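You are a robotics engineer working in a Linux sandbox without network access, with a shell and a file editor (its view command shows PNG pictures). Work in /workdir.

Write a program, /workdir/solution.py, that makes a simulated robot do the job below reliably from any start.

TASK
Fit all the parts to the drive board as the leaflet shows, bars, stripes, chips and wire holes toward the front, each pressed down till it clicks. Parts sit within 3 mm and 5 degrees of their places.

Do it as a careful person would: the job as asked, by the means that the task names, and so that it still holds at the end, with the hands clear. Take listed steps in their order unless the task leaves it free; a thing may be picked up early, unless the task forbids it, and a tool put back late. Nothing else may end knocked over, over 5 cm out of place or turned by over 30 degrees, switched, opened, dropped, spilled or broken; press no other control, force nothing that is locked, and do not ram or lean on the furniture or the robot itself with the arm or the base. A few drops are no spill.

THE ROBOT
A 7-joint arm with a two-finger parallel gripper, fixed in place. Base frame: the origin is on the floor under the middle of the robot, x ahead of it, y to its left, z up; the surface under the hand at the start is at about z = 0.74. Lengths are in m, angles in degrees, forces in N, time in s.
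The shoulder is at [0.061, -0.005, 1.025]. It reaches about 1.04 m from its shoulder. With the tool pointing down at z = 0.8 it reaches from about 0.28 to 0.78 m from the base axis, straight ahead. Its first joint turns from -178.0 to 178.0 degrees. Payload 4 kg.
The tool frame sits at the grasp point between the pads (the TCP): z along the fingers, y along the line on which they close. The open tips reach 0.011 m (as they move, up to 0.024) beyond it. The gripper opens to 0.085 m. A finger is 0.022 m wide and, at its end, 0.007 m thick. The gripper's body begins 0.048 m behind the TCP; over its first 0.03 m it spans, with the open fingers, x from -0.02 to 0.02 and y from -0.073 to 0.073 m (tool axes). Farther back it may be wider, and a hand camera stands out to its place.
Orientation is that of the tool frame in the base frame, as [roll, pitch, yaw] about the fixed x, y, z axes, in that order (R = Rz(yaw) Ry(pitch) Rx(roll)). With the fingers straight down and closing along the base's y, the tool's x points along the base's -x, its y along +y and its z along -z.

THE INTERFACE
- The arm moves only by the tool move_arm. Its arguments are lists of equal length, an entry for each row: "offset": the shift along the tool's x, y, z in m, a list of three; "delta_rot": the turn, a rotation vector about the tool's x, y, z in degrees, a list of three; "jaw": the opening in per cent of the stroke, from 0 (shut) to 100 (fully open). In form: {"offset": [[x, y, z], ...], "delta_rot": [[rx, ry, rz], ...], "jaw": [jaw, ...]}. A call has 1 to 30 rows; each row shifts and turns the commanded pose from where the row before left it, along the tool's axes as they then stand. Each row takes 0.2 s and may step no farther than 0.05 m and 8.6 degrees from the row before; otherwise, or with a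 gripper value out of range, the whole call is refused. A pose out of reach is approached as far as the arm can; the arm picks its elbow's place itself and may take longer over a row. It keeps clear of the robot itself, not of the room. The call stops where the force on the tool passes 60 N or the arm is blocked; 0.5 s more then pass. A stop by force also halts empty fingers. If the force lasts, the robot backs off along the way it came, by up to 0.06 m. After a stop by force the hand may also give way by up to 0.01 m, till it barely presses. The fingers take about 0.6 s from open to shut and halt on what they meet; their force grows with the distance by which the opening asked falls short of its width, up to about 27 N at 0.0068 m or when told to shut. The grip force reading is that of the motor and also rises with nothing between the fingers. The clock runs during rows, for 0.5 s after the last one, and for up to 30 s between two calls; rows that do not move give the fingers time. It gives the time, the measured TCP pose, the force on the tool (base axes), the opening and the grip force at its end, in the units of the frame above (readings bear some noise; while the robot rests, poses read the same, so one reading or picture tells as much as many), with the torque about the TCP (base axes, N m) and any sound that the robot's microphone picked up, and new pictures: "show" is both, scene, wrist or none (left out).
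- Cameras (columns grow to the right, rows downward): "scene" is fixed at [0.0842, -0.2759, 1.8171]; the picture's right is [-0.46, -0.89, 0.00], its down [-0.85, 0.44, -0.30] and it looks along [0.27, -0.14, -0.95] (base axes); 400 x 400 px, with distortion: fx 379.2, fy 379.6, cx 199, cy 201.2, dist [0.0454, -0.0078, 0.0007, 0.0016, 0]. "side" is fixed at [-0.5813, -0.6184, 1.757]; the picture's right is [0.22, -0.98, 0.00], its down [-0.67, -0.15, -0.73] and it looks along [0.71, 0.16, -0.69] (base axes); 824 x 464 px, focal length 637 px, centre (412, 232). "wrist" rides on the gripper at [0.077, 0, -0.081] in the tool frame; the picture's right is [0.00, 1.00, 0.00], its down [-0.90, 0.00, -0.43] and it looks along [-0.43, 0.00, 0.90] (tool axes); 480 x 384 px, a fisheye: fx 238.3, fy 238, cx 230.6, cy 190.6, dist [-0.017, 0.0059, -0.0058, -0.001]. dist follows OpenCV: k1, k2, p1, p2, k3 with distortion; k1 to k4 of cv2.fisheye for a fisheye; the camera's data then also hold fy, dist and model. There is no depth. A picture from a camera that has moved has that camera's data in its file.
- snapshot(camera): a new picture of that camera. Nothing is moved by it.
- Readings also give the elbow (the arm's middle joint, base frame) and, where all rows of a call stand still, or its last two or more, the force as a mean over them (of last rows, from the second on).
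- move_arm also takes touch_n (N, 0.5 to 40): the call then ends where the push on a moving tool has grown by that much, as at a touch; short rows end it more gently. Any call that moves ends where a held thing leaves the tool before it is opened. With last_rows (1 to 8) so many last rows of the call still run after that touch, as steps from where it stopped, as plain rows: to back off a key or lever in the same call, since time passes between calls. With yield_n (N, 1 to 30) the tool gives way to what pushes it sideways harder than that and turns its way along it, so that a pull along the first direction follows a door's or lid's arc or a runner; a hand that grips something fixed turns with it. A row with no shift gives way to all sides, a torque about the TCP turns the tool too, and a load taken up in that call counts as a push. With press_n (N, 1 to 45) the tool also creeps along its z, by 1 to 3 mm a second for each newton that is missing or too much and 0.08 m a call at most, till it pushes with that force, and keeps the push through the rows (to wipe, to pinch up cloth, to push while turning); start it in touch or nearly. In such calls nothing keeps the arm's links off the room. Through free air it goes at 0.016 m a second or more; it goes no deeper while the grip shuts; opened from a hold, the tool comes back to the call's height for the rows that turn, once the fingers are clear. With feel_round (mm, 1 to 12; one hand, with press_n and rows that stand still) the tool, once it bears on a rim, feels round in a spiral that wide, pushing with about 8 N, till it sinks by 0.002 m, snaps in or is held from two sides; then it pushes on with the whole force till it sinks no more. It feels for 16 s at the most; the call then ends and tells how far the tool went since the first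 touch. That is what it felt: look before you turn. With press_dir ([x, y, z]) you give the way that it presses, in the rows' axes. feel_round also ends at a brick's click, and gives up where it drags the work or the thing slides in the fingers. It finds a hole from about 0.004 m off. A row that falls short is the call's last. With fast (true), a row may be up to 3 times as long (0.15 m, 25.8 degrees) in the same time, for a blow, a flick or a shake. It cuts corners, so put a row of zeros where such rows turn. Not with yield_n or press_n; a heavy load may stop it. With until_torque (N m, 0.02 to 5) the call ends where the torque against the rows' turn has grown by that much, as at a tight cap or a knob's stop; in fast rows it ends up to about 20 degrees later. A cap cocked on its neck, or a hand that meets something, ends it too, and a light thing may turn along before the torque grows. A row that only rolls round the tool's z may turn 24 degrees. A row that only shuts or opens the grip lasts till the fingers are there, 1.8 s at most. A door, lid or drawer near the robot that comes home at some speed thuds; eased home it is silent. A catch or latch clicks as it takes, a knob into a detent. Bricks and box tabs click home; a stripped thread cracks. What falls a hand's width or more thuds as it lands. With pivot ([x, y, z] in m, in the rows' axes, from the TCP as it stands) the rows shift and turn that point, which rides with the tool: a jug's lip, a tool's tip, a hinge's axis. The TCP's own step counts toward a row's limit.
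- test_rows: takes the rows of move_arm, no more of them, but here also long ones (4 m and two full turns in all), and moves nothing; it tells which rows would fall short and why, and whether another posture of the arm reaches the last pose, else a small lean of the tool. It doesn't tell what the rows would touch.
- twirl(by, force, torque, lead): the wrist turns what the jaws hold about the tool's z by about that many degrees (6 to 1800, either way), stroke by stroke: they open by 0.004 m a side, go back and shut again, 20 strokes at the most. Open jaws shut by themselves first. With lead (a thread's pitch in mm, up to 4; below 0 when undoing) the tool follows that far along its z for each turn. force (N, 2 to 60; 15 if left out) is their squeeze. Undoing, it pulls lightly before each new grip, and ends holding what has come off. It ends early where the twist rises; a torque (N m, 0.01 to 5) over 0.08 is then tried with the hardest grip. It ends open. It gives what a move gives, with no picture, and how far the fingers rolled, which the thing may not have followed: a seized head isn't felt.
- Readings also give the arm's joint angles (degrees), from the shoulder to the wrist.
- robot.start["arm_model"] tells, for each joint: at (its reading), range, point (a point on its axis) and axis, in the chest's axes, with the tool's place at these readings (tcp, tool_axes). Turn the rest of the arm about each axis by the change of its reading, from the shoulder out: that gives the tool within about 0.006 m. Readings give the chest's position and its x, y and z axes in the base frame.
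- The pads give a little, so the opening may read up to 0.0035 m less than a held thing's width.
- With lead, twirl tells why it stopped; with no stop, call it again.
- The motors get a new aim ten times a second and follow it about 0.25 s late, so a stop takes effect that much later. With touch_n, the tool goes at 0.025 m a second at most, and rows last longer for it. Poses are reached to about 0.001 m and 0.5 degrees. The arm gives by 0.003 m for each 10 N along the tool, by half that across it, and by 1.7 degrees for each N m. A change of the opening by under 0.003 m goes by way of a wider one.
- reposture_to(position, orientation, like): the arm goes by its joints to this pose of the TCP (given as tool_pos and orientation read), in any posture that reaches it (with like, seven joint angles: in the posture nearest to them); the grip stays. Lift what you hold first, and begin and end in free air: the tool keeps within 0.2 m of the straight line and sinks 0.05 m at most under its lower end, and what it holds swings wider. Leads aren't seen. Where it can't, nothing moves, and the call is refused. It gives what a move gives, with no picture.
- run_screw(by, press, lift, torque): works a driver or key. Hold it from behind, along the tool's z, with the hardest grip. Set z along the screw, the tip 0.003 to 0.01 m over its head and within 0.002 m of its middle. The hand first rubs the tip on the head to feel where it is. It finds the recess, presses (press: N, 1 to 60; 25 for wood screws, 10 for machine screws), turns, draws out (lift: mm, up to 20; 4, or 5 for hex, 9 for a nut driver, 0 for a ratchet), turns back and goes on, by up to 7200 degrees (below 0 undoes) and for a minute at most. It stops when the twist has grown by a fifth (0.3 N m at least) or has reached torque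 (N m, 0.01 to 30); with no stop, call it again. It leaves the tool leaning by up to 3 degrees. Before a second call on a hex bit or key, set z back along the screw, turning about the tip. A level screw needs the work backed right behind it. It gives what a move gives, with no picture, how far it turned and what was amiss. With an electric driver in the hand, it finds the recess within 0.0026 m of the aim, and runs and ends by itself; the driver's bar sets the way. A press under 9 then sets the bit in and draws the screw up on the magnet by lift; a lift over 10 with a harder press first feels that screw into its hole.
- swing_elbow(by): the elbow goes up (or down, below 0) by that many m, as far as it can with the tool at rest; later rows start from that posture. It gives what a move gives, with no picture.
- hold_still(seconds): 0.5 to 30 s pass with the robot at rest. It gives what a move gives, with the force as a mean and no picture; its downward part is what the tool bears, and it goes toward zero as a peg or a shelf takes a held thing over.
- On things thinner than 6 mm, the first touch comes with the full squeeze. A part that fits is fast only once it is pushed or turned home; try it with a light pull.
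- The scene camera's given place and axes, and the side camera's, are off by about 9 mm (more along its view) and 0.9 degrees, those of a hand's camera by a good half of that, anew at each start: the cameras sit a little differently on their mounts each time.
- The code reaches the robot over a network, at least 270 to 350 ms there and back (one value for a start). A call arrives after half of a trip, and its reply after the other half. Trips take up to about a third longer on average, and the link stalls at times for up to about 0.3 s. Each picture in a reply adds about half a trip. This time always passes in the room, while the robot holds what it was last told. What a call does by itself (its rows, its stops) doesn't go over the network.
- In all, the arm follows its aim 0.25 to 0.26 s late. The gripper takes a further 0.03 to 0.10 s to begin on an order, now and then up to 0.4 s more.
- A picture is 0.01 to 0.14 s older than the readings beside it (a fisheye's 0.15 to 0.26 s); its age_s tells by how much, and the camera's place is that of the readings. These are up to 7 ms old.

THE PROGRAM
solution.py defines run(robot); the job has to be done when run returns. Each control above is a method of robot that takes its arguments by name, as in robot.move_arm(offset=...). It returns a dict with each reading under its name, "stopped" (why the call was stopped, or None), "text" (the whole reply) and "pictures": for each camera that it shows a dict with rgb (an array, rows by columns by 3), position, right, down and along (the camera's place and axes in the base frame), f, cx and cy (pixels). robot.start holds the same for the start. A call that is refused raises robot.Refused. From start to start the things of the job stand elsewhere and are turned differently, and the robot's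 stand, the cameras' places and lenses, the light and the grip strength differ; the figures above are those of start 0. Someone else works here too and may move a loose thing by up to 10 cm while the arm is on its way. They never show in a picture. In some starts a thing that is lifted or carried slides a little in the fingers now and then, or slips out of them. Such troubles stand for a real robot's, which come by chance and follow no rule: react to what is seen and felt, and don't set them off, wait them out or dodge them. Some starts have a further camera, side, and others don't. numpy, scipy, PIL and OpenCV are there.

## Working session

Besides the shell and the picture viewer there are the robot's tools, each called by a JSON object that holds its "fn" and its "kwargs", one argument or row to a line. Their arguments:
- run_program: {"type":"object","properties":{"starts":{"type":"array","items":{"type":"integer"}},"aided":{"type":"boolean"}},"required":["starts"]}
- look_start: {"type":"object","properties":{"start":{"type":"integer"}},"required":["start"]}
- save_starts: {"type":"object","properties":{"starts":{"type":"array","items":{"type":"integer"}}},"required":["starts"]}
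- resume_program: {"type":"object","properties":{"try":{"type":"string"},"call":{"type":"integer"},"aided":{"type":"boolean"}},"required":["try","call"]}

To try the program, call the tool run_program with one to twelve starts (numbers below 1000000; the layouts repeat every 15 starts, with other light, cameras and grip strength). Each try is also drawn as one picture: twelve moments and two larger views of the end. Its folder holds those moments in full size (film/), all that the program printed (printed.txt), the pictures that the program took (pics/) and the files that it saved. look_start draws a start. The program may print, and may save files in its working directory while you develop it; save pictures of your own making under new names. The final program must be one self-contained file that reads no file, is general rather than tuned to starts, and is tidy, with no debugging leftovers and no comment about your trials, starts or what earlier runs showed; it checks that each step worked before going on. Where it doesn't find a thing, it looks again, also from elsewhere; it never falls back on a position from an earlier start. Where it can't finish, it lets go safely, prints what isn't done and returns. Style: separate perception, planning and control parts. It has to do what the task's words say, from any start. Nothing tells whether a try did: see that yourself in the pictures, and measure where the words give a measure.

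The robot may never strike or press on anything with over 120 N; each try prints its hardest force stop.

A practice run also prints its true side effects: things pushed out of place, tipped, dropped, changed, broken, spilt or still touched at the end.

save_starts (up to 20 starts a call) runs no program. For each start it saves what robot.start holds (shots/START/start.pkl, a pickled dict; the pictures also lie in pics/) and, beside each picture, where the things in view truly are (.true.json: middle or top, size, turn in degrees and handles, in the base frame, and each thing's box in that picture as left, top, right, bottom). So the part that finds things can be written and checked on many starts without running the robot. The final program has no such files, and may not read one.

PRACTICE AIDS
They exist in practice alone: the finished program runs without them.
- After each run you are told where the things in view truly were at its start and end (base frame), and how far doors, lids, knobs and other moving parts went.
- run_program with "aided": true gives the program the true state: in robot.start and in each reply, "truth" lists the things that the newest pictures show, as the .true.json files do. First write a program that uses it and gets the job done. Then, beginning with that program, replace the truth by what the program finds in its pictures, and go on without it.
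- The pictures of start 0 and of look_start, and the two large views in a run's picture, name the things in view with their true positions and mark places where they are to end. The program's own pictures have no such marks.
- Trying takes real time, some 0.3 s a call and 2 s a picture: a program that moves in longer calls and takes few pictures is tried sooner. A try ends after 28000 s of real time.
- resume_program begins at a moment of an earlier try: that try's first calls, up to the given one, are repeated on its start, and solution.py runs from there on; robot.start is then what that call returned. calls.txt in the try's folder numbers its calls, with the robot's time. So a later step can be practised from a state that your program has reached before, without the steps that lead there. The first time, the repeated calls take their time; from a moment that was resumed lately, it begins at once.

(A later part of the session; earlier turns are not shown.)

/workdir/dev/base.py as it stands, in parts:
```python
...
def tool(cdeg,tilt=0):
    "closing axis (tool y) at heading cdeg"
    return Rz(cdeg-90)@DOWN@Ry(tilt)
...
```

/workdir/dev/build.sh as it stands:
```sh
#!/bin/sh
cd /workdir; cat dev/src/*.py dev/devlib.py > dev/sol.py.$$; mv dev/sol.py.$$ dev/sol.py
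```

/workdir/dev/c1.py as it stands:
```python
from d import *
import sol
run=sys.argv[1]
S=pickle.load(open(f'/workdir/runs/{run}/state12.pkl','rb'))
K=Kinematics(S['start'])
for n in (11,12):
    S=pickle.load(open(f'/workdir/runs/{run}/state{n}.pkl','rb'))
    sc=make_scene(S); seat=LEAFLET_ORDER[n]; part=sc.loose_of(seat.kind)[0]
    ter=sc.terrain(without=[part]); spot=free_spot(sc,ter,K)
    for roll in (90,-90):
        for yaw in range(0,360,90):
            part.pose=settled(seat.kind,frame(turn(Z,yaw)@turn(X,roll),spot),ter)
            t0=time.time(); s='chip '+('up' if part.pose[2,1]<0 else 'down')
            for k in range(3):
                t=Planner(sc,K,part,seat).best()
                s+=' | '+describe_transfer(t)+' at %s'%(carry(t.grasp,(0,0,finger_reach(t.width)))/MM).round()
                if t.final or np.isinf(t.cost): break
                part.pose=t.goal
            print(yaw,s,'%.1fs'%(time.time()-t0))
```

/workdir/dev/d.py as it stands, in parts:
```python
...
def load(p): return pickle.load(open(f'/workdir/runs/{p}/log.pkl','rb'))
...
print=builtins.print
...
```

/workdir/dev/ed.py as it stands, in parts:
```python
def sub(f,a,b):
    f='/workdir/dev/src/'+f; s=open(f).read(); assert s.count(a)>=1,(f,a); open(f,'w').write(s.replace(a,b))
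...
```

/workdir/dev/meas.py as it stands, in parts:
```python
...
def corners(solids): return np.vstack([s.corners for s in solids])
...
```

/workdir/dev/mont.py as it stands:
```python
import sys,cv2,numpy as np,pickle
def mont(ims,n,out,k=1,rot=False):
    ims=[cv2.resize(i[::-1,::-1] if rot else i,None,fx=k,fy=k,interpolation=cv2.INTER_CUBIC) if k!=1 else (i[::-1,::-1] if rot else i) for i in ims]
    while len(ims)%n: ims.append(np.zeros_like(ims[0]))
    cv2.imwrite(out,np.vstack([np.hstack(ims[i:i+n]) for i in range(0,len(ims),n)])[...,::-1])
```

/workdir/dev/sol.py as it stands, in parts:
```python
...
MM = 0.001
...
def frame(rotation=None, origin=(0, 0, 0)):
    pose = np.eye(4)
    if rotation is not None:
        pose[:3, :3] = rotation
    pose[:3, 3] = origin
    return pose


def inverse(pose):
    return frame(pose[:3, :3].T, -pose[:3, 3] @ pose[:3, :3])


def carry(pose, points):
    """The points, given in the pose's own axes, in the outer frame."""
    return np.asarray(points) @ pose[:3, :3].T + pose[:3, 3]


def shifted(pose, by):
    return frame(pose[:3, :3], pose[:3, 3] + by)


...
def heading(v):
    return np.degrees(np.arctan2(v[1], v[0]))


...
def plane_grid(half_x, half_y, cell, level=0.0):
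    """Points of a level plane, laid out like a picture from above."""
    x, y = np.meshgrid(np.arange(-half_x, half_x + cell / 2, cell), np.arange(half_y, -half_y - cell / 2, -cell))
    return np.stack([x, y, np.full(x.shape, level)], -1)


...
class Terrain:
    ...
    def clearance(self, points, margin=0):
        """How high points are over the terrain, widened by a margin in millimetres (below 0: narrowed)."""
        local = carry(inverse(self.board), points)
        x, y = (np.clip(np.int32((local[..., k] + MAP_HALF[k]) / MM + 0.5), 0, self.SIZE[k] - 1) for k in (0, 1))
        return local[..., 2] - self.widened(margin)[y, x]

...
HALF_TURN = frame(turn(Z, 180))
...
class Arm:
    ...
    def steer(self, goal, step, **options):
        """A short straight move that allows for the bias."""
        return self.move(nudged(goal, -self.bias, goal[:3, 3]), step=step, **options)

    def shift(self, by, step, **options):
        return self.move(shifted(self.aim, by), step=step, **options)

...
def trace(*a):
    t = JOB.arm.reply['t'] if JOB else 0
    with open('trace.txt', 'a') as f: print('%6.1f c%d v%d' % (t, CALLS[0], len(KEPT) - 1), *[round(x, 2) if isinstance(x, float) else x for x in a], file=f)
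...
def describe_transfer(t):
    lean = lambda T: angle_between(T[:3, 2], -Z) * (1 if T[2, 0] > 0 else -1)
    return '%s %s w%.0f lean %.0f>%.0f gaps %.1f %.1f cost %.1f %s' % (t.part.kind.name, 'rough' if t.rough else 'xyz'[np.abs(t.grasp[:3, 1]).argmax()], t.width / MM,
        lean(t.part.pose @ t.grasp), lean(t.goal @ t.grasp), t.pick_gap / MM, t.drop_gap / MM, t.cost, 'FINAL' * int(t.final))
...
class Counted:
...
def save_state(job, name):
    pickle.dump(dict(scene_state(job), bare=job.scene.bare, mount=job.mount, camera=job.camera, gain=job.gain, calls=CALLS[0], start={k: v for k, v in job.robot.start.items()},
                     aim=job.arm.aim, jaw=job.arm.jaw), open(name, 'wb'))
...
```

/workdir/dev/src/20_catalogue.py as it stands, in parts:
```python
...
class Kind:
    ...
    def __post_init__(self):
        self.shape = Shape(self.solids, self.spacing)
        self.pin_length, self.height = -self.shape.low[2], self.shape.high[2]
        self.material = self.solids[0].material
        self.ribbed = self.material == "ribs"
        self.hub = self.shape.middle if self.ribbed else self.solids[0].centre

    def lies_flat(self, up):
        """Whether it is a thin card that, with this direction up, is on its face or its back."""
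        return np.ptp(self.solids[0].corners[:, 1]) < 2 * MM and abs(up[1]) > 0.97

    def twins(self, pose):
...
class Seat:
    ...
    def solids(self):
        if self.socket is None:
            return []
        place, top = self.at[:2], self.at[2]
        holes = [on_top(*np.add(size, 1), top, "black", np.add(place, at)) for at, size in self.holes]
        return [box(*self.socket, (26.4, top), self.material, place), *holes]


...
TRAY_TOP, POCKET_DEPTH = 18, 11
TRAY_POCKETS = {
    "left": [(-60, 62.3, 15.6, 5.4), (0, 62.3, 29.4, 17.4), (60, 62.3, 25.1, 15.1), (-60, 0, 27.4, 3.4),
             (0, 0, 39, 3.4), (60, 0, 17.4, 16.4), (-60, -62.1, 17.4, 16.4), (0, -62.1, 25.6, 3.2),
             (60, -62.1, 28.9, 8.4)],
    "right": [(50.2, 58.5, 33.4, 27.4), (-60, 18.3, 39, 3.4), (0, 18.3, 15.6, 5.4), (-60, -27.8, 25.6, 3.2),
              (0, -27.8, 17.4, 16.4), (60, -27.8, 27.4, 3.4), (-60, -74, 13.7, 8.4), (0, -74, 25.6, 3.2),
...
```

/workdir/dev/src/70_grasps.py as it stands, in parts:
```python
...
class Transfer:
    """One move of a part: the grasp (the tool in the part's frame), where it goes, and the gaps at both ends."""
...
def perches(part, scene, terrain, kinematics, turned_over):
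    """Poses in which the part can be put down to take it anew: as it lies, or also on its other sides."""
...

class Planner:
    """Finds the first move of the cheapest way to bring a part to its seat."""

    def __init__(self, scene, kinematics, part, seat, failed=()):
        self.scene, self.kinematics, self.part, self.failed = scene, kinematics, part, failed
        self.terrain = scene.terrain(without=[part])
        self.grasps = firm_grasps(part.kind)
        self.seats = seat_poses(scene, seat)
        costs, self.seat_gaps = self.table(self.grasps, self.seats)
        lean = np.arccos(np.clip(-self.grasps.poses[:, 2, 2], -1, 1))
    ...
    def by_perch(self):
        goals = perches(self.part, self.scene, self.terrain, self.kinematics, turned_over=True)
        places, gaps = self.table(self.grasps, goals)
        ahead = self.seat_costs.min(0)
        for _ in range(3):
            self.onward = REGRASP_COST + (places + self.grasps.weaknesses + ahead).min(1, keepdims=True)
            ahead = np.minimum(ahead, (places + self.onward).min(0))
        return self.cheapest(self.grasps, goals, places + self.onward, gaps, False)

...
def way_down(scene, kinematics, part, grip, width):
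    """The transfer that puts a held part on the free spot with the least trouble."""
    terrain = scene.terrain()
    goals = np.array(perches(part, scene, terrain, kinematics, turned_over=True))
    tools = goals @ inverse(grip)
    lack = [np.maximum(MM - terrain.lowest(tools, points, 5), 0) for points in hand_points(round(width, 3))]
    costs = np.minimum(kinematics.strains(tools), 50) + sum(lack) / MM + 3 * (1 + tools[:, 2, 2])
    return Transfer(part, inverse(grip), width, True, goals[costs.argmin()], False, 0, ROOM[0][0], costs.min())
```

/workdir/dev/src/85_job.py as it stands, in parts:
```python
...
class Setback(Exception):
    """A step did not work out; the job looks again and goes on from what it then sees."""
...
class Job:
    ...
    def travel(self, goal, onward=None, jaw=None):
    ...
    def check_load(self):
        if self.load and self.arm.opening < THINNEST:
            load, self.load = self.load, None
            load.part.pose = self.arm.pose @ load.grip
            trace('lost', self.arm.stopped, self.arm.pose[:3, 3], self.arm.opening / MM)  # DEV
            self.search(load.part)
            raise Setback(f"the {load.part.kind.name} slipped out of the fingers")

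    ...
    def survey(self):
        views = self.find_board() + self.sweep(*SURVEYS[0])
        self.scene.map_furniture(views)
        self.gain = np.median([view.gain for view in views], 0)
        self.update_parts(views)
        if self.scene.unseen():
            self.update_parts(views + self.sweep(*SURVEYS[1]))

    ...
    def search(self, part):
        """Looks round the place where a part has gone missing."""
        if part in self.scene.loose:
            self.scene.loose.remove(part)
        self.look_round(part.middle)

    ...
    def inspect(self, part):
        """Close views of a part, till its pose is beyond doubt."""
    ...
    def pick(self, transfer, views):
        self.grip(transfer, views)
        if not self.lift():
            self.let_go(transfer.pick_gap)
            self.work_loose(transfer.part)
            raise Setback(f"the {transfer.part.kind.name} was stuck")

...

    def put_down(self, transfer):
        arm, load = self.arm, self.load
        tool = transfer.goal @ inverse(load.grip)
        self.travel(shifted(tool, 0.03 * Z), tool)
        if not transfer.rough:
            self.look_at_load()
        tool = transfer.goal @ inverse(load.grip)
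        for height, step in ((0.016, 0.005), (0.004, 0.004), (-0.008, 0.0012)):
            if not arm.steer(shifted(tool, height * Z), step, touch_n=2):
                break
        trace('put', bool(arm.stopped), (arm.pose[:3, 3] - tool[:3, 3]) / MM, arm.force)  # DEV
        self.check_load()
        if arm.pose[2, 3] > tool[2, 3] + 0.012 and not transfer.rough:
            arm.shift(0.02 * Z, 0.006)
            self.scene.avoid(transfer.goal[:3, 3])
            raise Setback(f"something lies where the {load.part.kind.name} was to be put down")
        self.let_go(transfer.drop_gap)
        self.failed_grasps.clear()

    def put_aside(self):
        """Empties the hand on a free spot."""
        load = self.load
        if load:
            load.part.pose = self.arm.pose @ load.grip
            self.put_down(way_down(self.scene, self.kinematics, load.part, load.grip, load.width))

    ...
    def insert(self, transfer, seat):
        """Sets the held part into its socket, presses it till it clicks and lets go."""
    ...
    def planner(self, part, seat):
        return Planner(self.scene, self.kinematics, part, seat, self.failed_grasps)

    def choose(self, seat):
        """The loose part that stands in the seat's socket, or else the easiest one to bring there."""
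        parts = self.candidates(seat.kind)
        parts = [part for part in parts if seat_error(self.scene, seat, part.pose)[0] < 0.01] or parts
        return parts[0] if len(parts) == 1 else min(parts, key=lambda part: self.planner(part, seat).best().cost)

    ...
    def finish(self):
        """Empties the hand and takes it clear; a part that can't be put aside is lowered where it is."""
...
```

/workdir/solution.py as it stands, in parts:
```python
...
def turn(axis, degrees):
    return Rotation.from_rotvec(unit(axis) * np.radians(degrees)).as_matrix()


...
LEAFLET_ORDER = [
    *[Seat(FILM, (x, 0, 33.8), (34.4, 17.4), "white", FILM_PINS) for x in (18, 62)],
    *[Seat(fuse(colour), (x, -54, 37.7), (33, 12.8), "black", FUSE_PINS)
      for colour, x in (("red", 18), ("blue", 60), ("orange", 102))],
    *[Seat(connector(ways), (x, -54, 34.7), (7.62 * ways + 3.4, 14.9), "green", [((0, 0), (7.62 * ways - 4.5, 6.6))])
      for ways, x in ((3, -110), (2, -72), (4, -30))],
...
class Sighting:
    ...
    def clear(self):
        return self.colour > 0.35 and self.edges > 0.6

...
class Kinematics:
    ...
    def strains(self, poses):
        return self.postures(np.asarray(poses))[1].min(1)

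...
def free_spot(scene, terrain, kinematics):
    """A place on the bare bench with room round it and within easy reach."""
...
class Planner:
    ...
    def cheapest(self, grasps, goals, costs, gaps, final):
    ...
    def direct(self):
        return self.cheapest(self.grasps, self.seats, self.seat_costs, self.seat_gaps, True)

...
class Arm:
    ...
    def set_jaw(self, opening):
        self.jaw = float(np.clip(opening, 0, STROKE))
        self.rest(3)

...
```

```bash
cd /workdir; cat > dev/c3.py <<'E'
from d import *
for run in sorted(glob.glob('/workdir/runs/02[23]_start*')):
    out=[]
    for n,name in ((11,'red card'),(12,'purple card')):
        try: S=pickle.load(open(f'{run}/state{n}.pkl','rb'))
        except Exception: continue
        # newest view of the stage in which the card is still loose
        best=None
        tr=[l for l in open(run+'/trace.txt') if ' see '+name in l]
        if not tr: continue
        v=int(tr[-1].split()[2][1:])
        sc=pickle.load(open(f'{run}/views/{v:03d}.pkl','rb'))['scene']
        p=[p for k,p in sc['loose'] if k==name][0]
        side='right' if n==11 else 'left'; at=(-60,18.3) if n==11 else (0,0)
        e=inverse(sc['trays'][side]@frame(None,np.array([*at,18])*MM))@p
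        out.append('%s yaw %.1f'%((e[:3,3]/MM).round(1),heading(e[:3,0])))
    print(run[-12:],out)
E
cd dev; OMP_NUM_THREADS=1 python3 c3.py 2>&1 | tail -30 | cut -c1-200
```

```text
022_start102 ['[-0.7 -0.5  0.2] yaw 0.1', '[-0.2 -0.1  0.2] yaw 0.2']
022_start115 ['[-0.9 -0.   1.6] yaw -0.0', '[-0.4  0.2  0.3] yaw 0.2']
/022_start30 ['[-1.   0.2  0. ] yaw 0.3', '[-0.2  0.6  0. ] yaw 0.0']
/022_start31 ['[-1.2 -0.5  0.4] yaw 0.3', '[-0.4  0.5  0.2] yaw 0.3']
/022_start33 ['[-0.8 -0.8  0.1] yaw 0.1', '[0.7 0.1 0. ] yaw 0.4']
/022_start36 ['[-1.  -0.5  0.4] yaw 0.1', '[-0.5 -0.1  0.2] yaw 0.1']
/022_start38 ['[-0.5 -0.1  0.5] yaw -0.0', '[-0.2  0.   0.4] yaw 0.1']
/022_start39 ['[-1.1  0.   0. ] yaw -0.0', '[-0.4  0.3  0.3] yaw 0.2']
/022_start41 ['[-1.5 -0.5  1. ] yaw 0.2', '[-0.4  0.1 -0.1] yaw -0.4']
/022_start43 ['[-1.1 -0.2  0.1] yaw -0.1', '[-0.5  0.2  0.4] yaw 0.2']
023_start212 ['[-1.  -0.2 -0. ] yaw 0.2', '[-0.1  0.1  0. ] yaw 0.2']
023_start214 ['[ 0.2 -0.8 -0.2] yaw 0.1', '[-0.5  0.2 -0. ] yaw -0.1']
023_start215 ['[-0.6 -0.5  0.5] yaw -0.1', '[-0.5 -0.2  0.1] yaw 0.2']
023_start217 ['[-1.2 -0.6  0.5] yaw -0.0', '[-0.5 -0.1  0.4] yaw 0.1']
023_start224 ['[ 2.  -9.2  1. ] yaw 1.3', '[0.6 0.3 0.3] yaw 0.2']
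023_start227 ['[-0.3 -0.3 -0.1] yaw 0.0', '[ 0.1 -0.   0.7] yaw 0.2']
023_start229 ['[-0.8 -0.4  0.1] yaw 0.1', '[-0.4 -0.1  0.4] yaw 0.1']
023_start230 ['[-1.1  0.2 -0. ] yaw 0.2', '[-0.4  0.2  1.2] yaw 0.1']
023_start232 ['[-0.8 -0.8 -0.1] yaw -0.1', '[-0.2  0.2  0.1] yaw 0.2']
023_start239 ['[-0.7 -0.9  0.1] yaw 0.1', '[ 0.9 -0.   0. ] yaw 0.7']
```

```bash
cd /workdir; grep -n "def put_down" -A22 dev/src/85_job.py; python3 - <<'E'
import sys
sys.path.insert(0,'dev')
from ed import sub
sub('20_catalogue.py','(-60, 18.3, 39, 3.4)','(-60.5, 18, 39, 3.4)')
sub('20_catalogue.py','''        return np.ptp(self.solids[0].corners[:, 1]) < 2 * MM and abs(up[1]) > 0.97
''','''        return self.thin and abs(up[1]) > 0.97
''')
sub('20_catalogue.py','''        self.ribbed = self.material == "ribs"
''','''        self.ribbed, self.thin = self.material == "ribs", np.ptp(self.solids[0].corners[:, 1]) < 2 * MM
''')
sub('70_grasps.py','''class Planner:
''','''def tray_slots(kind, scene, terrain):
    """The poses in which a card can stand in the empty slots of the trays."""
    slots = [scene.trays[side] @ frame(None, np.array([x, y, TRAY_TOP]) * MM) for side in scene.trays
             for x, y, length, _ in TRAY_POCKETS[side] if kind.thin and length > 36]
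    footprint = plane_grid(0.022, 0.006, 2 * MM)
    return [pose for slot in slots if terrain.clearance(carry(slot, footprint), 3).min() > -MM
            for pose in (slot, slot @ HALF_TURN)]


class Planner:
''')
sub('70_grasps.py','''        goals = perches(self.part, self.scene, self.terrain, self.kinematics, turned_over=True)
        places''','''        goals = perches(self.part, self.scene, self.terrain, self.kinematics, turned_over=True)
        goals += tray_slots(self.part.kind, self.scene, self.terrain)
        places''')
sub('70_grasps.py','''    """The transfer that puts a held part on the free spot with the least trouble."""
    terrain = scene.terrain()
    goals = np.array(perches(part, scene, terrain, kinematics, turned_over=True))
''','''    """The transfer that puts a held part down with the least trouble; a card is best kept in a slot."""
    terrain = scene.terrain()
    slots = tray_slots(part.kind, scene, terrain)
    goals = np.array(slots + perches(part, scene, terrain, kinematics, turned_over=True))
''')
sub('70_grasps.py','''    return Transfer(part, inverse(grip), width, True, goals[costs''','''    costs[len(slots):] += 3
    return Transfer(part, inverse(grip), width, True, goals[costs''')
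sub('85_job.py','''        for height, step in ((0.016, 0.005), (0.004, 0.004), (-0.008, 0.0012)):
            if not arm.steer(shifted(tool, height * Z), step, touch_n=2):
                break
        self.check_load()
''','''        if load.part.kind.thin and transfer.goal[2, 2] > 0.99:
            self.feel_for_slot(tool, transfer.goal[:3, 1])
        else:
            for height, step in ((0.016, 0.005), (0.004, 0.004), (-0.008, 0.0012)):
                if not arm.steer(shifted(tool, height * Z), step, touch_n=2):
                    break
        self.check_load()
''')
sub('85_job.py','''    def put_down(self, transfer):
''','''    def feel_for_slot(self, tool, across):
        """Lowers the held card, each time a little farther to one side, till its tongue sinks in."""
        arm, rim = self.arm, tool[2, 3] + self.load.part.kind.pin_length
        arm.steer(shifted(tool, 0.016 * Z), 0.005, touch_n=2)
        for aside in (0, 1, -1, 0.5, -0.5, 2, -2, 1.5, -1.5, 3, -3, 4, -4):
            over = shifted(tool, aside * MM * across)
            arm.steer(shifted(over, (max(rim, arm.pose[2, 3]) + 0.003 - tool[2, 3]) * Z), 0.004)
            arm.steer(shifted(over, -0.003 * Z), 0.0012, touch_n=2)
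            trace('slot', aside, bool(arm.stopped), (arm.pose - tool)[:3, 3] @ across / MM, (arm.pose - tool)[2, 3] / MM, arm.force)  # DEV
            self.check_load()
            if arm.pose[2, 3] < rim - 0.004:
                return
            rim = max(rim, arm.pose[2, 3])
            arm.shift(0.004 * Z, 0.004)
        raise Setback(f"the {self.load.part.kind.name} does not go into the tray's slot")

    def put_down(self, transfer):
''')
E
cd dev; OMP_NUM_THREADS=1 python3 c1.py 023_start212 2>&1 | tail -20 | cut -c1-260
```

```text
346:    def put_down(self, transfer):
347-        arm, load = self.arm, self.load
348-        tool = transfer.goal @ inverse(load.grip)
349-        self.travel(shifted(tool, 0.03 * Z), tool)
350-        if not transfer.rough:
351-            self.look_at_load()
352-        tool = transfer.goal @ inverse(load.grip)
353-        for height, step in ((0.016, 0.005), (0.004, 0.004), (-0.008, 0.0012)):
354-            if not arm.steer(shifted(tool, height * Z), step, touch_n=2):
355-                break
356-        trace('put', bool(arm.stopped), (arm.pose[:3, 3] - tool[:3, 3]) / MM, arm.force)  # DEV
357-        self.check_load()
358-        if arm.pose[2, 3] > tool[2, 3] + 0.012 and not transfer.rough:
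359-            arm.shift(0.02 * Z, 0.006)
360-            self.scene.avoid(transfer.goal[:3, 3])
361-            raise Setback(f"something lies where the {load.part.kind.name} was to be put down")
362-        self.let_go(transfer.drop_gap)
363-        self.failed_grasps.clear()
364-
365-    def put_aside(self):
366-        """Empties the hand on a free spot."""
367-        load = self.load
368-        if load:
0 chip down | red card x w40 lean -37>59 gaps 6.0 6.0 cost 13.1  at [ 0.  4. 13.] | red card y w2 lean -0>-0 gaps 6.0 6.0 cost 1.0 FINAL at [-0.  0. 26.] 1.3s
90 chip down | red card x w40 lean 52>-44 gaps 6.0 6.0 cost 12.6  at [ 0.  6. 11.] | red card y w2 lean -0>-0 gaps 6.0 6.0 cost 1.0 FINAL at [-0.  0. 26.] 0.7s
180 chip down | red card x w40 lean -1>-1 gaps 6.0 6.0 cost 17.0  at [ 0. -2. 18.] | red card x w40 lean -45>52 gaps 6.0 6.0 cost 12.4  at [ 0.  5. 10.] | red card y w2 lean -0>-0 gaps 6.0 6.0 cost 1.0 FINAL at [-0.  0. 26.] 1.4s
270 chip down | red card x w40 lean -45>52 gaps 6.0 6.0 cost 12.5  at [ 0.  5. 10.] | red card y w2 lean -0>-0 gaps 6.0 6.0 cost 1.0 FINAL at [-0.  0. 26.] 0.8s
0 chip up | red card x w40 lean 4>4 gaps 6.0 6.0 cost 18.4  at [0. 1. 6.] | red card x w40 lean -45>49 gaps 6.0 6.0 cost 12.4  at [ 0. -6. 10.] | red card y w2 lean 0>0 gaps 6.0 6.0 cost 1.0 FINAL at [-0.  0. 26.] 1.6s
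90 chip up | red card x w40 lean -45>49 gaps 6.0 6.0 cost 12.4  at [ 0. -6. 10.] | red card y w2 lean 0>0 gaps 6.0 6.0 cost 1.0 FINAL at [-0.  0. 26.] 0.8s
180 chip up | red card x w40 lean -38>57 gaps 6.0 6.0 cost 13.1  at [ 0. -5. 13.] | red card y w2 lean 0>0 gaps 6.0 6.0 cost 1.0 FINAL at [-0.  0. 26.] 0.8s
270 chip up | red card x w40 lean 45>-49 gaps 6.0 6.0 cost 12.6  at [ 0. -6. 10.] | red card y w2 lean 0>0 gaps 6.0 6.0 cost 1.0 FINAL at [-0.  0. 26.] 0.8s
0 chip down | purple card x w40 lean -37>59 gaps 6.0 6.0 cost 13.1  at [ 0.  4. 13.] | purple card y w2 lean -0>-0 gaps 6.0 6.0 cost 1.0 FINAL at [-0.  0. 26.] 1.1s
90 chip down | purple card x w40 lean 52>-44 gaps 6.0 6.0 cost 12.6  at [ 0.  6. 11.] | purple card y w2 lean -0>-0 gaps 6.0 6.0 cost 1.0 FINAL at [-0.  0. 26.] 0.8s
180 chip down | purple card x w40 lean -1>-1 gaps 6.0 6.0 cost 17.0  at [ 0. -2. 18.] | purple card x w40 lean -45>52 gaps 6.0 6.0 cost 12.4  at [ 0.  5. 10.] | purple card y w2 lean -0>-0 gaps 6.0 6.0 cost 1.0 FINAL at [-0.  0. 26.] 1.4s
270 chip down | purple card x w40 lean -45>52 gaps 6.0 6.0 cost 12.5  at [ 0.  5. 10.] | purple card y w2 lean -0>-0 gaps 6.0 6.0 cost 1.0 FINAL at [-0.  0. 26.] 0.8s
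0 chip up | purple card x w40 lean 4>4 gaps 6.0 6.0 cost 17.1  at [0. 1. 6.] | purple card x w40 lean 53>-42 gaps 6.0 6.0 cost 11.1 FINAL at [ 0. -8. 23.] 1.4s
90 chip up | purple card x w40 lean 53>-42 gaps 6.0 6.0 cost 11.1 FINAL at [ 0. -8. 23.] 0.7s
180 chip up | purple card x w40 lean -38>57 gaps 6.0 4.0 cost 13.0 FINAL at [ 0. -6. 25.] 0.7s
270 chip up | purple card x w40 lean 53>-42 gaps 6.0 6.0 cost 11.1 FINAL at [ 0. -8. 23.] 0.7sTraceback (most recent call last):
  File "<stdin>", line 37, in <module>
  File "/workdir/dev/ed.py", line 2, in sub
    f='/workdir/dev/src/'+f; s=open(f).read(); assert s.count(a)>=1,(f,a); open(f,'w').write(s.replace(a,b))
                                                      ^^^^^^^^^^^^^
AssertionError: ('/workdir/dev/src/85_job.py', '        for height, step in ((0.016, 0.005), (0.004, 0.004), (-0.008, 0.0012)):\n            if not arm.steer(shifted(tool, height * Z), step, touch_n=2):\n                break\n        self.check_load()\n')
```

```bash
cd /workdir; python3 - <<'E'
import sys
sys.path.insert(0,'dev')
from ed import sub
sub('85_job.py','''        for height, step in ((0.016, 0.005), (0.004, 0.004), (-0.008, 0.0012)):
            if not arm.steer(shifted(tool, height * Z), step, touch_n=2):
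                break
''','''        if load.part.kind.thin and transfer.goal[2, 2] > 0.99:
            self.feel_for_slot(tool, transfer.goal[:3, 1])
        else:
            for height, step in ((0.016, 0.005), (0.004, 0.004), (-0.008, 0.0012)):
                if not arm.steer(shifted(tool, height * Z), step, touch_n=2):
                    break
''')
sub('85_job.py','''    def put_down(self, transfer):
''','''    def feel_for_slot(self, tool, across):
        """Lowers the held card, each time a little farther to one side, till its tongue sinks in."""
        arm, rim = self.arm, tool[2, 3] + self.load.part.kind.pin_length
        arm.steer(shifted(tool, 0.016 * Z), 0.005, touch_n=2)
        for aside in (0, 1, -1, 0.5, -0.5, 2, -2, 1.5, -1.5, 3, -3, 4, -4):
            over = shifted(tool, aside * MM * across)
            arm.steer(shifted(over, (rim + 0.003 - tool[2, 3]) * Z), 0.004, touch_n=2)
            arm.steer(shifted(over, -0.003 * Z), 0.0012, touch_n=2)
            trace('slot', aside, bool(arm.stopped), (arm.pose - tool)[:3, 3] @ across / MM, (arm.pose - tool)[2, 3] / MM, arm.force)  # DEV
            self.check_load()
            if arm.pose[2, 3] < rim - 0.004:
                return
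            rim = max(rim, arm.pose[2, 3])
            arm.shift((rim + 0.003 - arm.pose[2, 3]) * Z, 0.004)
        raise Setback(f"the {self.load.part.kind.name} does not go into the tray's slot")

    def put_down(self, transfer):
''')
E
cat > dev/x6.py <<'E'

import traceback
def truly(job, name):
    for t in job.arm.reply.get('truth', []) if isinstance(job.arm.reply.get('truth'), list) else job.arm.reply.get('truth', {}).get('things', []):
        if name.split()[0] in t['name'] and 'card' in t['name']: trace('TRUTH', {k: v for k, v in t.items() if k not in ('box', 'handles')})

def drop(job, seat, place, lean, yaw, height):
    part = job.choose(seat); views = job.inspect(part)
    job.failed_grasps.clear()
    t = job.planner(part, seat).direct(); trace('take', describe_transfer(t))
    job.pick(t, views)
    ter = job.scene.terrain()
    spot = free_spot(job.scene, ter, job.kinematics) if place is None else carry(job.scene.board, place)
    goals = [frame(turn(Z, yaw + k) @ turn(X, lean), spot + height * Z) @ inverse(job.load.grip) for k in (0, 180, 90, -90)]
    job.travel([g for g in goals if job.kinematics.strains([g])[0] < 3][0])
    job.arm.set_jaw(0.03); job.arm.set_jaw(0)
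    try: job.check_load()
    except Setback: pass
    truly(job, seat.kind.name)

def recover(job, seat):
    job.failed_grasps.clear()
    for _ in range(6):
        try:
            job.put_aside()
            part = job.choose(seat); views = job.inspect(part); truly(job, seat.kind.name)
            if part.pose[2, 2] > 0.97: trace('RECOVERED'); return True
            p = job.planner(part, seat); p.direct = lambda p=p: p.cheapest(p.grasps, p.seats, p.seat_costs + 50, p.seat_gaps, True)
            t = p.best(); trace('plan', describe_transfer(t))
            if np.isinf(t.cost): job.search(part); continue
            job.pick(t, views); job.put_down(t)
        except Setback as e: trace('>> Setback', e)
    trace('LOST'); return False

def run(robot):
    global JOB
    JOB = job = Job(Counted(robot))
    job.survey(); save_state(job, 'state00.pkl')
    rnd = np.random.default_rng(int(abs(robot.start['tool_pos'][1]) * 1e4) + int(np.asarray(robot.start['pictures']['scene']['rgb']).sum()) % 1000)
    ok = {11: True, 12: True}
    for k, (place, lean, h) in enumerate([(None, 25, 0.02), (None, -25, 0.02), ((-0.3, -0.03, 0), -25, 0.07), ((0.3, 0.0, 0), 25, 0.07), (None, -15, 0.09), (None, 15, 0.09)]):
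        n = 11 + (k + k // 2) % 2; seat = LEAFLET_ORDER[n]
        if not ok[n] or job.arm.reply['t'] > 1500: continue
        trace('===== drop', k, seat.kind.name, place, lean)
        try:
            drop(job, seat, place, lean, rnd.uniform(0, 360), h); ok[n] = recover(job, seat)
        except Exception: trace('CRASH', traceback.format_exc(limit=-3))
    job.finish()
E
sh dev/mk.sh dev/x6.py; python3 -c "
import sys; sys.dont_write_bytecode=True
import solution"; python3 -c "
import json;print(json.load(open('/workdir/shots/0/pics/000_scene.true.json'))['things'][11])"
```

```text
{'name': 'red card', 'centre': [0.283, -0.623, 0.774], 'size': [0.04, 0.007, 0.047], 'yaw': -135.0, 'tilt': 0, 'foot_top_z': [0.751, 0.798], 'box': [262, 191, 279, 200]}
```

{"fn": "run_program", "kwargs": {
  "starts": [1002,1003,1007,1009],
  "aided": true
}}

```text
start 1002: the program ran to its end; ended at 913 s after 517 calls; force stops 0; side effects: none; picture: runs/026_start1002/film.png
truly, at the start (base frame, m): film capacitor middle [0.54, -0.359, 0.747], turned -3.0 degrees; film capacitor middle [0.454, 0.498, 0.747], turned 72.0 degrees; red fuse middle [0.443, -0.051, 0.744], turned 90.0 degrees; blue fuse middle [0.379, 0.376, 0.744], turned 82.0 degrees; orange fuse middle [0.397, 0.055, 0.744], turned -63.0 degrees; three-way connector middle [0.683, -0.005, 0.747], turned -82.0 degrees; two-way connector middle [0.689, 0.054, 0.752], turned -131.0 degrees; four-way connector middle [0.385, 0.289, 0.752], turned 143.0 degrees; cube relay middle [0.505, 0.499, 0.756], turned 95.0 degrees; cube relay middle [0.657, -0.348, 0.751], turned 125.0 degrees; cube relay middle [0.582, 0.512, 0.756], turned -116.0 degrees; red card middle [0.605, -0.144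, 0.774], turned -90.0 degrees; purple card middle [0.573, 0.38, 0.774], turned -90.0 degrees; ring inductor middle [0.406, 0.121, 0.759], turned 125.0 degrees; power module middle [0.558, 0.273, 0.753], turned 180.0 degrees; round capacitor middle [0.694, 0.516, 0.764], turned -22.0 degrees
truly, at the end (base frame, m): film capacitor middle [0.54, -0.359, 0.747], turned -3.0 degrees; film capacitor middle [0.454, 0.498, 0.747], turned 72.0 degrees; red fuse middle [0.443, -0.051, 0.744], turned 90.0 degrees; blue fuse middle [0.379, 0.376, 0.744], turned 82.0 degrees; orange fuse middle [0.397, 0.055, 0.744], turned -63.0 degrees; three-way connector middle [0.683, -0.005, 0.747], turned -82.0 degrees; two-way connector middle [0.689, 0.054, 0.752], turned -131.0 degrees; four-way connector middle [0.385, 0.289, 0.752], turned 143.0 degrees; cube relay middle [0.505, 0.499, 0.756], turned 95.0 degrees; cube relay middle [0.657, -0.348, 0.751], turned 125.0 degrees; cube relay middle [0.582, 0.512, 0.756], turned -116.0 degrees; red card middle [0.605, -0.143, 0.774], turned -90.0 degrees; purple card middle [0.573, 0.381, 0.774], turned 90.0 degrees; ring inductor middle [0.406, 0.121, 0.759], turned 125.0 degrees; power module middle [0.558, 0.273, 0.753], turned 180.0 degrees; round capacitor middle [0.694, 0.516, 0.764], turned -22.0 degrees

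start 1003: the program ran to its end; ended at 630 s after 346 calls; force stops 0; side effects: none; picture: runs/026_start1003/film.png
truly, at the start (base frame, m): film capacitor middle [0.448, -0.275, 0.747], turned 24.0 degrees; film capacitor middle [0.441, 0.29, 0.747], turned -12.0 degrees; red fuse middle [0.396, -0.079, 0.744], turned -108.0 degrees; blue fuse middle [0.379, 0.135, 0.744], turned 60.0 degrees; orange fuse middle [0.379, -0.134, 0.744], turned 176.0 degrees; three-way connector middle [0.71, -0.276, 0.752], turned 90.0 degrees; two-way connector middle [0.339, -0.252, 0.752], turned 114.0 degrees; four-way connector middle [0.667, 0.045, 0.756], turned -4.0 degrees; cube relay middle [0.673, 0.342, 0.756], turned 51.0 degrees; cube relay middle [0.56, -0.24, 0.756], turned 146.0 degrees; cube relay middle [0.409, -0.021, 0.756], turned 28.0 degrees; red card middle [0.591, -0.29, 0.774], turned -90.0 degrees; purple card middle [0.573, 0.23, 0.774], turned -90.0 degrees; ring inductor middle [0.559, 0.121, 0.755], turned 37.0 degrees; power module middle [0.525, 0.341, 0.753], turned -42.0 degrees; round capacitor middle [0.726, 0.252, 0.752], turned 86.0 degrees
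truly, at the end (base frame, m): film capacitor middle [0.448, -0.275, 0.747], turned 24.0 degrees; film capacitor middle [0.441, 0.29, 0.747], turned -12.0 degrees; red fuse middle [0.396, -0.079, 0.744], turned -108.0 degrees; blue fuse middle [0.379, 0.135, 0.744], turned 60.0 degrees; orange fuse middle [0.379, -0.134, 0.744], turned 176.0 degrees; three-way connector middle [0.71, -0.276, 0.752], turned 90.0 degrees; two-way connector middle [0.339, -0.252, 0.752], turned 114.0 degrees; four-way connector middle [0.667, 0.045, 0.756], turned -4.0 degrees; cube relay middle [0.673, 0.342, 0.756], turned 51.0 degrees; cube relay middle [0.56, -0.24, 0.756], turned 146.0 degrees; cube relay middle [0.409, -0.021, 0.756], turned 28.0 degrees; red card middle [0.591, -0.29, 0.774], turned -90.0 degrees; purple card middle [0.574, 0.23, 0.774], turned -90.0 degrees; ring inductor middle [0.559, 0.121, 0.755], turned 37.0 degrees; power module middle [0.525, 0.342, 0.753], turned -41.0 degrees; round capacitor middle [0.726, 0.252, 0.752], turned 86.0 degrees

start 1007: the program ran to its end; ended at 602 s after 341 calls; force stops 0; side effects: none; picture: runs/026_start1007/film.png
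truly, at the start (base frame, m): film capacitor middle [0.357, -0.548, 0.75], turned 145.0 degrees; film capacitor middle [0.467, -0.201, 0.747], turned -101.0 degrees; red fuse middle [0.32, -0.726, 0.744], turned 117.0 degrees; blue fuse middle [0.521, -0.159, 0.744], turned 172.0 degrees; orange fuse middle [0.09, -0.545, 0.744], turned 61.0 degrees; three-way connector middle [0.338, -0.267, 0.752], turned 125.0 degrees; two-way connector middle [0.279, -0.411, 0.752], turned -140.0 degrees; four-way connector middle [0.377, -0.24, 0.752], turned -69.0 degrees; cube relay middle [0.423, -0.26, 0.756], turned 142.0 degrees; cube relay middle [0.318, -0.781, 0.756], turned 45.0 degrees; cube relay middle [0.783, -0.322, 0.751], turned 49.0 degrees; red card middle [0.319, -0.588, 0.774], turned -135.0 degrees; purple card middle [0.681, -0.224, 0.774], turned -133.0 degrees; ring inductor middle [0.728, -0.079, 0.759], turned 146.0 degrees; power module middle [0.592, -0.086, 0.753], turned -96.0 degrees; round capacitor middle [0.537, -0.216, 0.764], turned -43.0 degrees
truly, at the end (base frame, m): film capacitor middle [0.357, -0.548, 0.75], turned 145.0 degrees; film capacitor middle [0.467, -0.201, 0.747], turned -101.0 degrees; red fuse middle [0.32, -0.726, 0.744], turned 117.0 degrees; blue fuse middle [0.521, -0.159, 0.744], turned 172.0 degrees; orange fuse middle [0.09, -0.545, 0.744], turned 61.0 degrees; three-way connector middle [0.338, -0.267, 0.752], turned 125.0 degrees; two-way connector middle [0.279, -0.411, 0.752], turned -140.0 degrees; four-way connector middle [0.377, -0.24, 0.752], turned -69.0 degrees; cube relay middle [0.423, -0.26, 0.756], turned 142.0 degrees; cube relay middle [0.318, -0.781, 0.756], turned 45.0 degrees; cube relay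 middle [0.783, -0.322, 0.751], turned 49.0 degrees; red card middle [0.318, -0.588, 0.774], turned -135.0 degrees; purple card middle [0.68, -0.224, 0.774], turned -133.0 degrees; ring inductor middle [0.728, -0.079, 0.759], turned 146.0 degrees; power module middle [0.592, -0.086, 0.753], turned -96.0 degrees; round capacitor middle [0.537, -0.216, 0.764], turned -43.0 degrees

start 1009: the program ran to its end; ended at 623 s after 337 calls; force stops 0; side effects: none; picture: runs/026_start1009/film.png
truly, at the start (base frame, m): film capacitor middle [0.087, -0.621, 0.747], turned -135.0 degrees; film capacitor middle [0.583, -0.452, 0.747], turned -99.0 degrees; red fuse middle [0.444, -0.607, 0.744], turned 119.0 degrees; blue fuse middle [0.823, -0.383, 0.744], turned -179.0 degrees; orange fuse middle [0.141, -0.48, 0.744], turned -111.0 degrees; three-way connector middle [0.336, -0.362, 0.752], turned -135.0 degrees; two-way connector middle [0.535, -0.507, 0.752], turned 58.0 degrees; four-way connector middle [0.31, -0.327, 0.752], turned -42.0 degrees; cube relay middle [0.523, -0.117, 0.756], turned -9.0 degrees; cube relay middle [0.367, -0.731, 0.751], turned 87.0 degrees; cube relay middle [0.738, -0.166, 0.756], turned -142.0 degrees; red card middle [0.283, -0.623, 0.774], turned -135.0 degrees; purple card middle [0.638, -0.243, 0.774], turned -135.0 degrees; ring inductor middle [0.506, -0.181, 0.759], turned -40.0 degrees; power module middle [0.519, -0.277, 0.753], turned -135.0 degrees; round capacitor middle [0.706, -0.351, 0.764], turned 90.0 degrees
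truly, at the end (base frame, m): film capacitor middle [0.087, -0.621, 0.747], turned -135.0 degrees; film capacitor middle [0.583, -0.452, 0.747], turned -99.0 degrees; red fuse middle [0.444, -0.607, 0.744], turned 119.0 degrees; blue fuse middle [0.823, -0.383, 0.744], turned -179.0 degrees; orange fuse middle [0.141, -0.48, 0.744], turned -111.0 degrees; three-way connector middle [0.336, -0.362, 0.752], turned -135.0 degrees; two-way connector middle [0.535, -0.507, 0.752], turned 58.0 degrees; four-way connector middle [0.31, -0.327, 0.752], turned -42.0 degrees; cube relay middle [0.523, -0.117, 0.756], turned -9.0 degrees; cube relay middle [0.367, -0.731, 0.751], turned 87.0 degrees; cube relay middle [0.738, -0.166, 0.756], turned -142.0 degrees; red card middle [0.283, -0.624, 0.774], turned -135.0 degrees; purple card middle [0.638, -0.243, 0.774], turned -135.0 degrees; ring inductor middle [0.506, -0.181, 0.759], turned -40.0 degrees; power module middle [0.519, -0.277, 0.753], turned -135.0 degrees; round capacitor middle [0.706, -0.351, 0.764], turned 90.0 degrees
```

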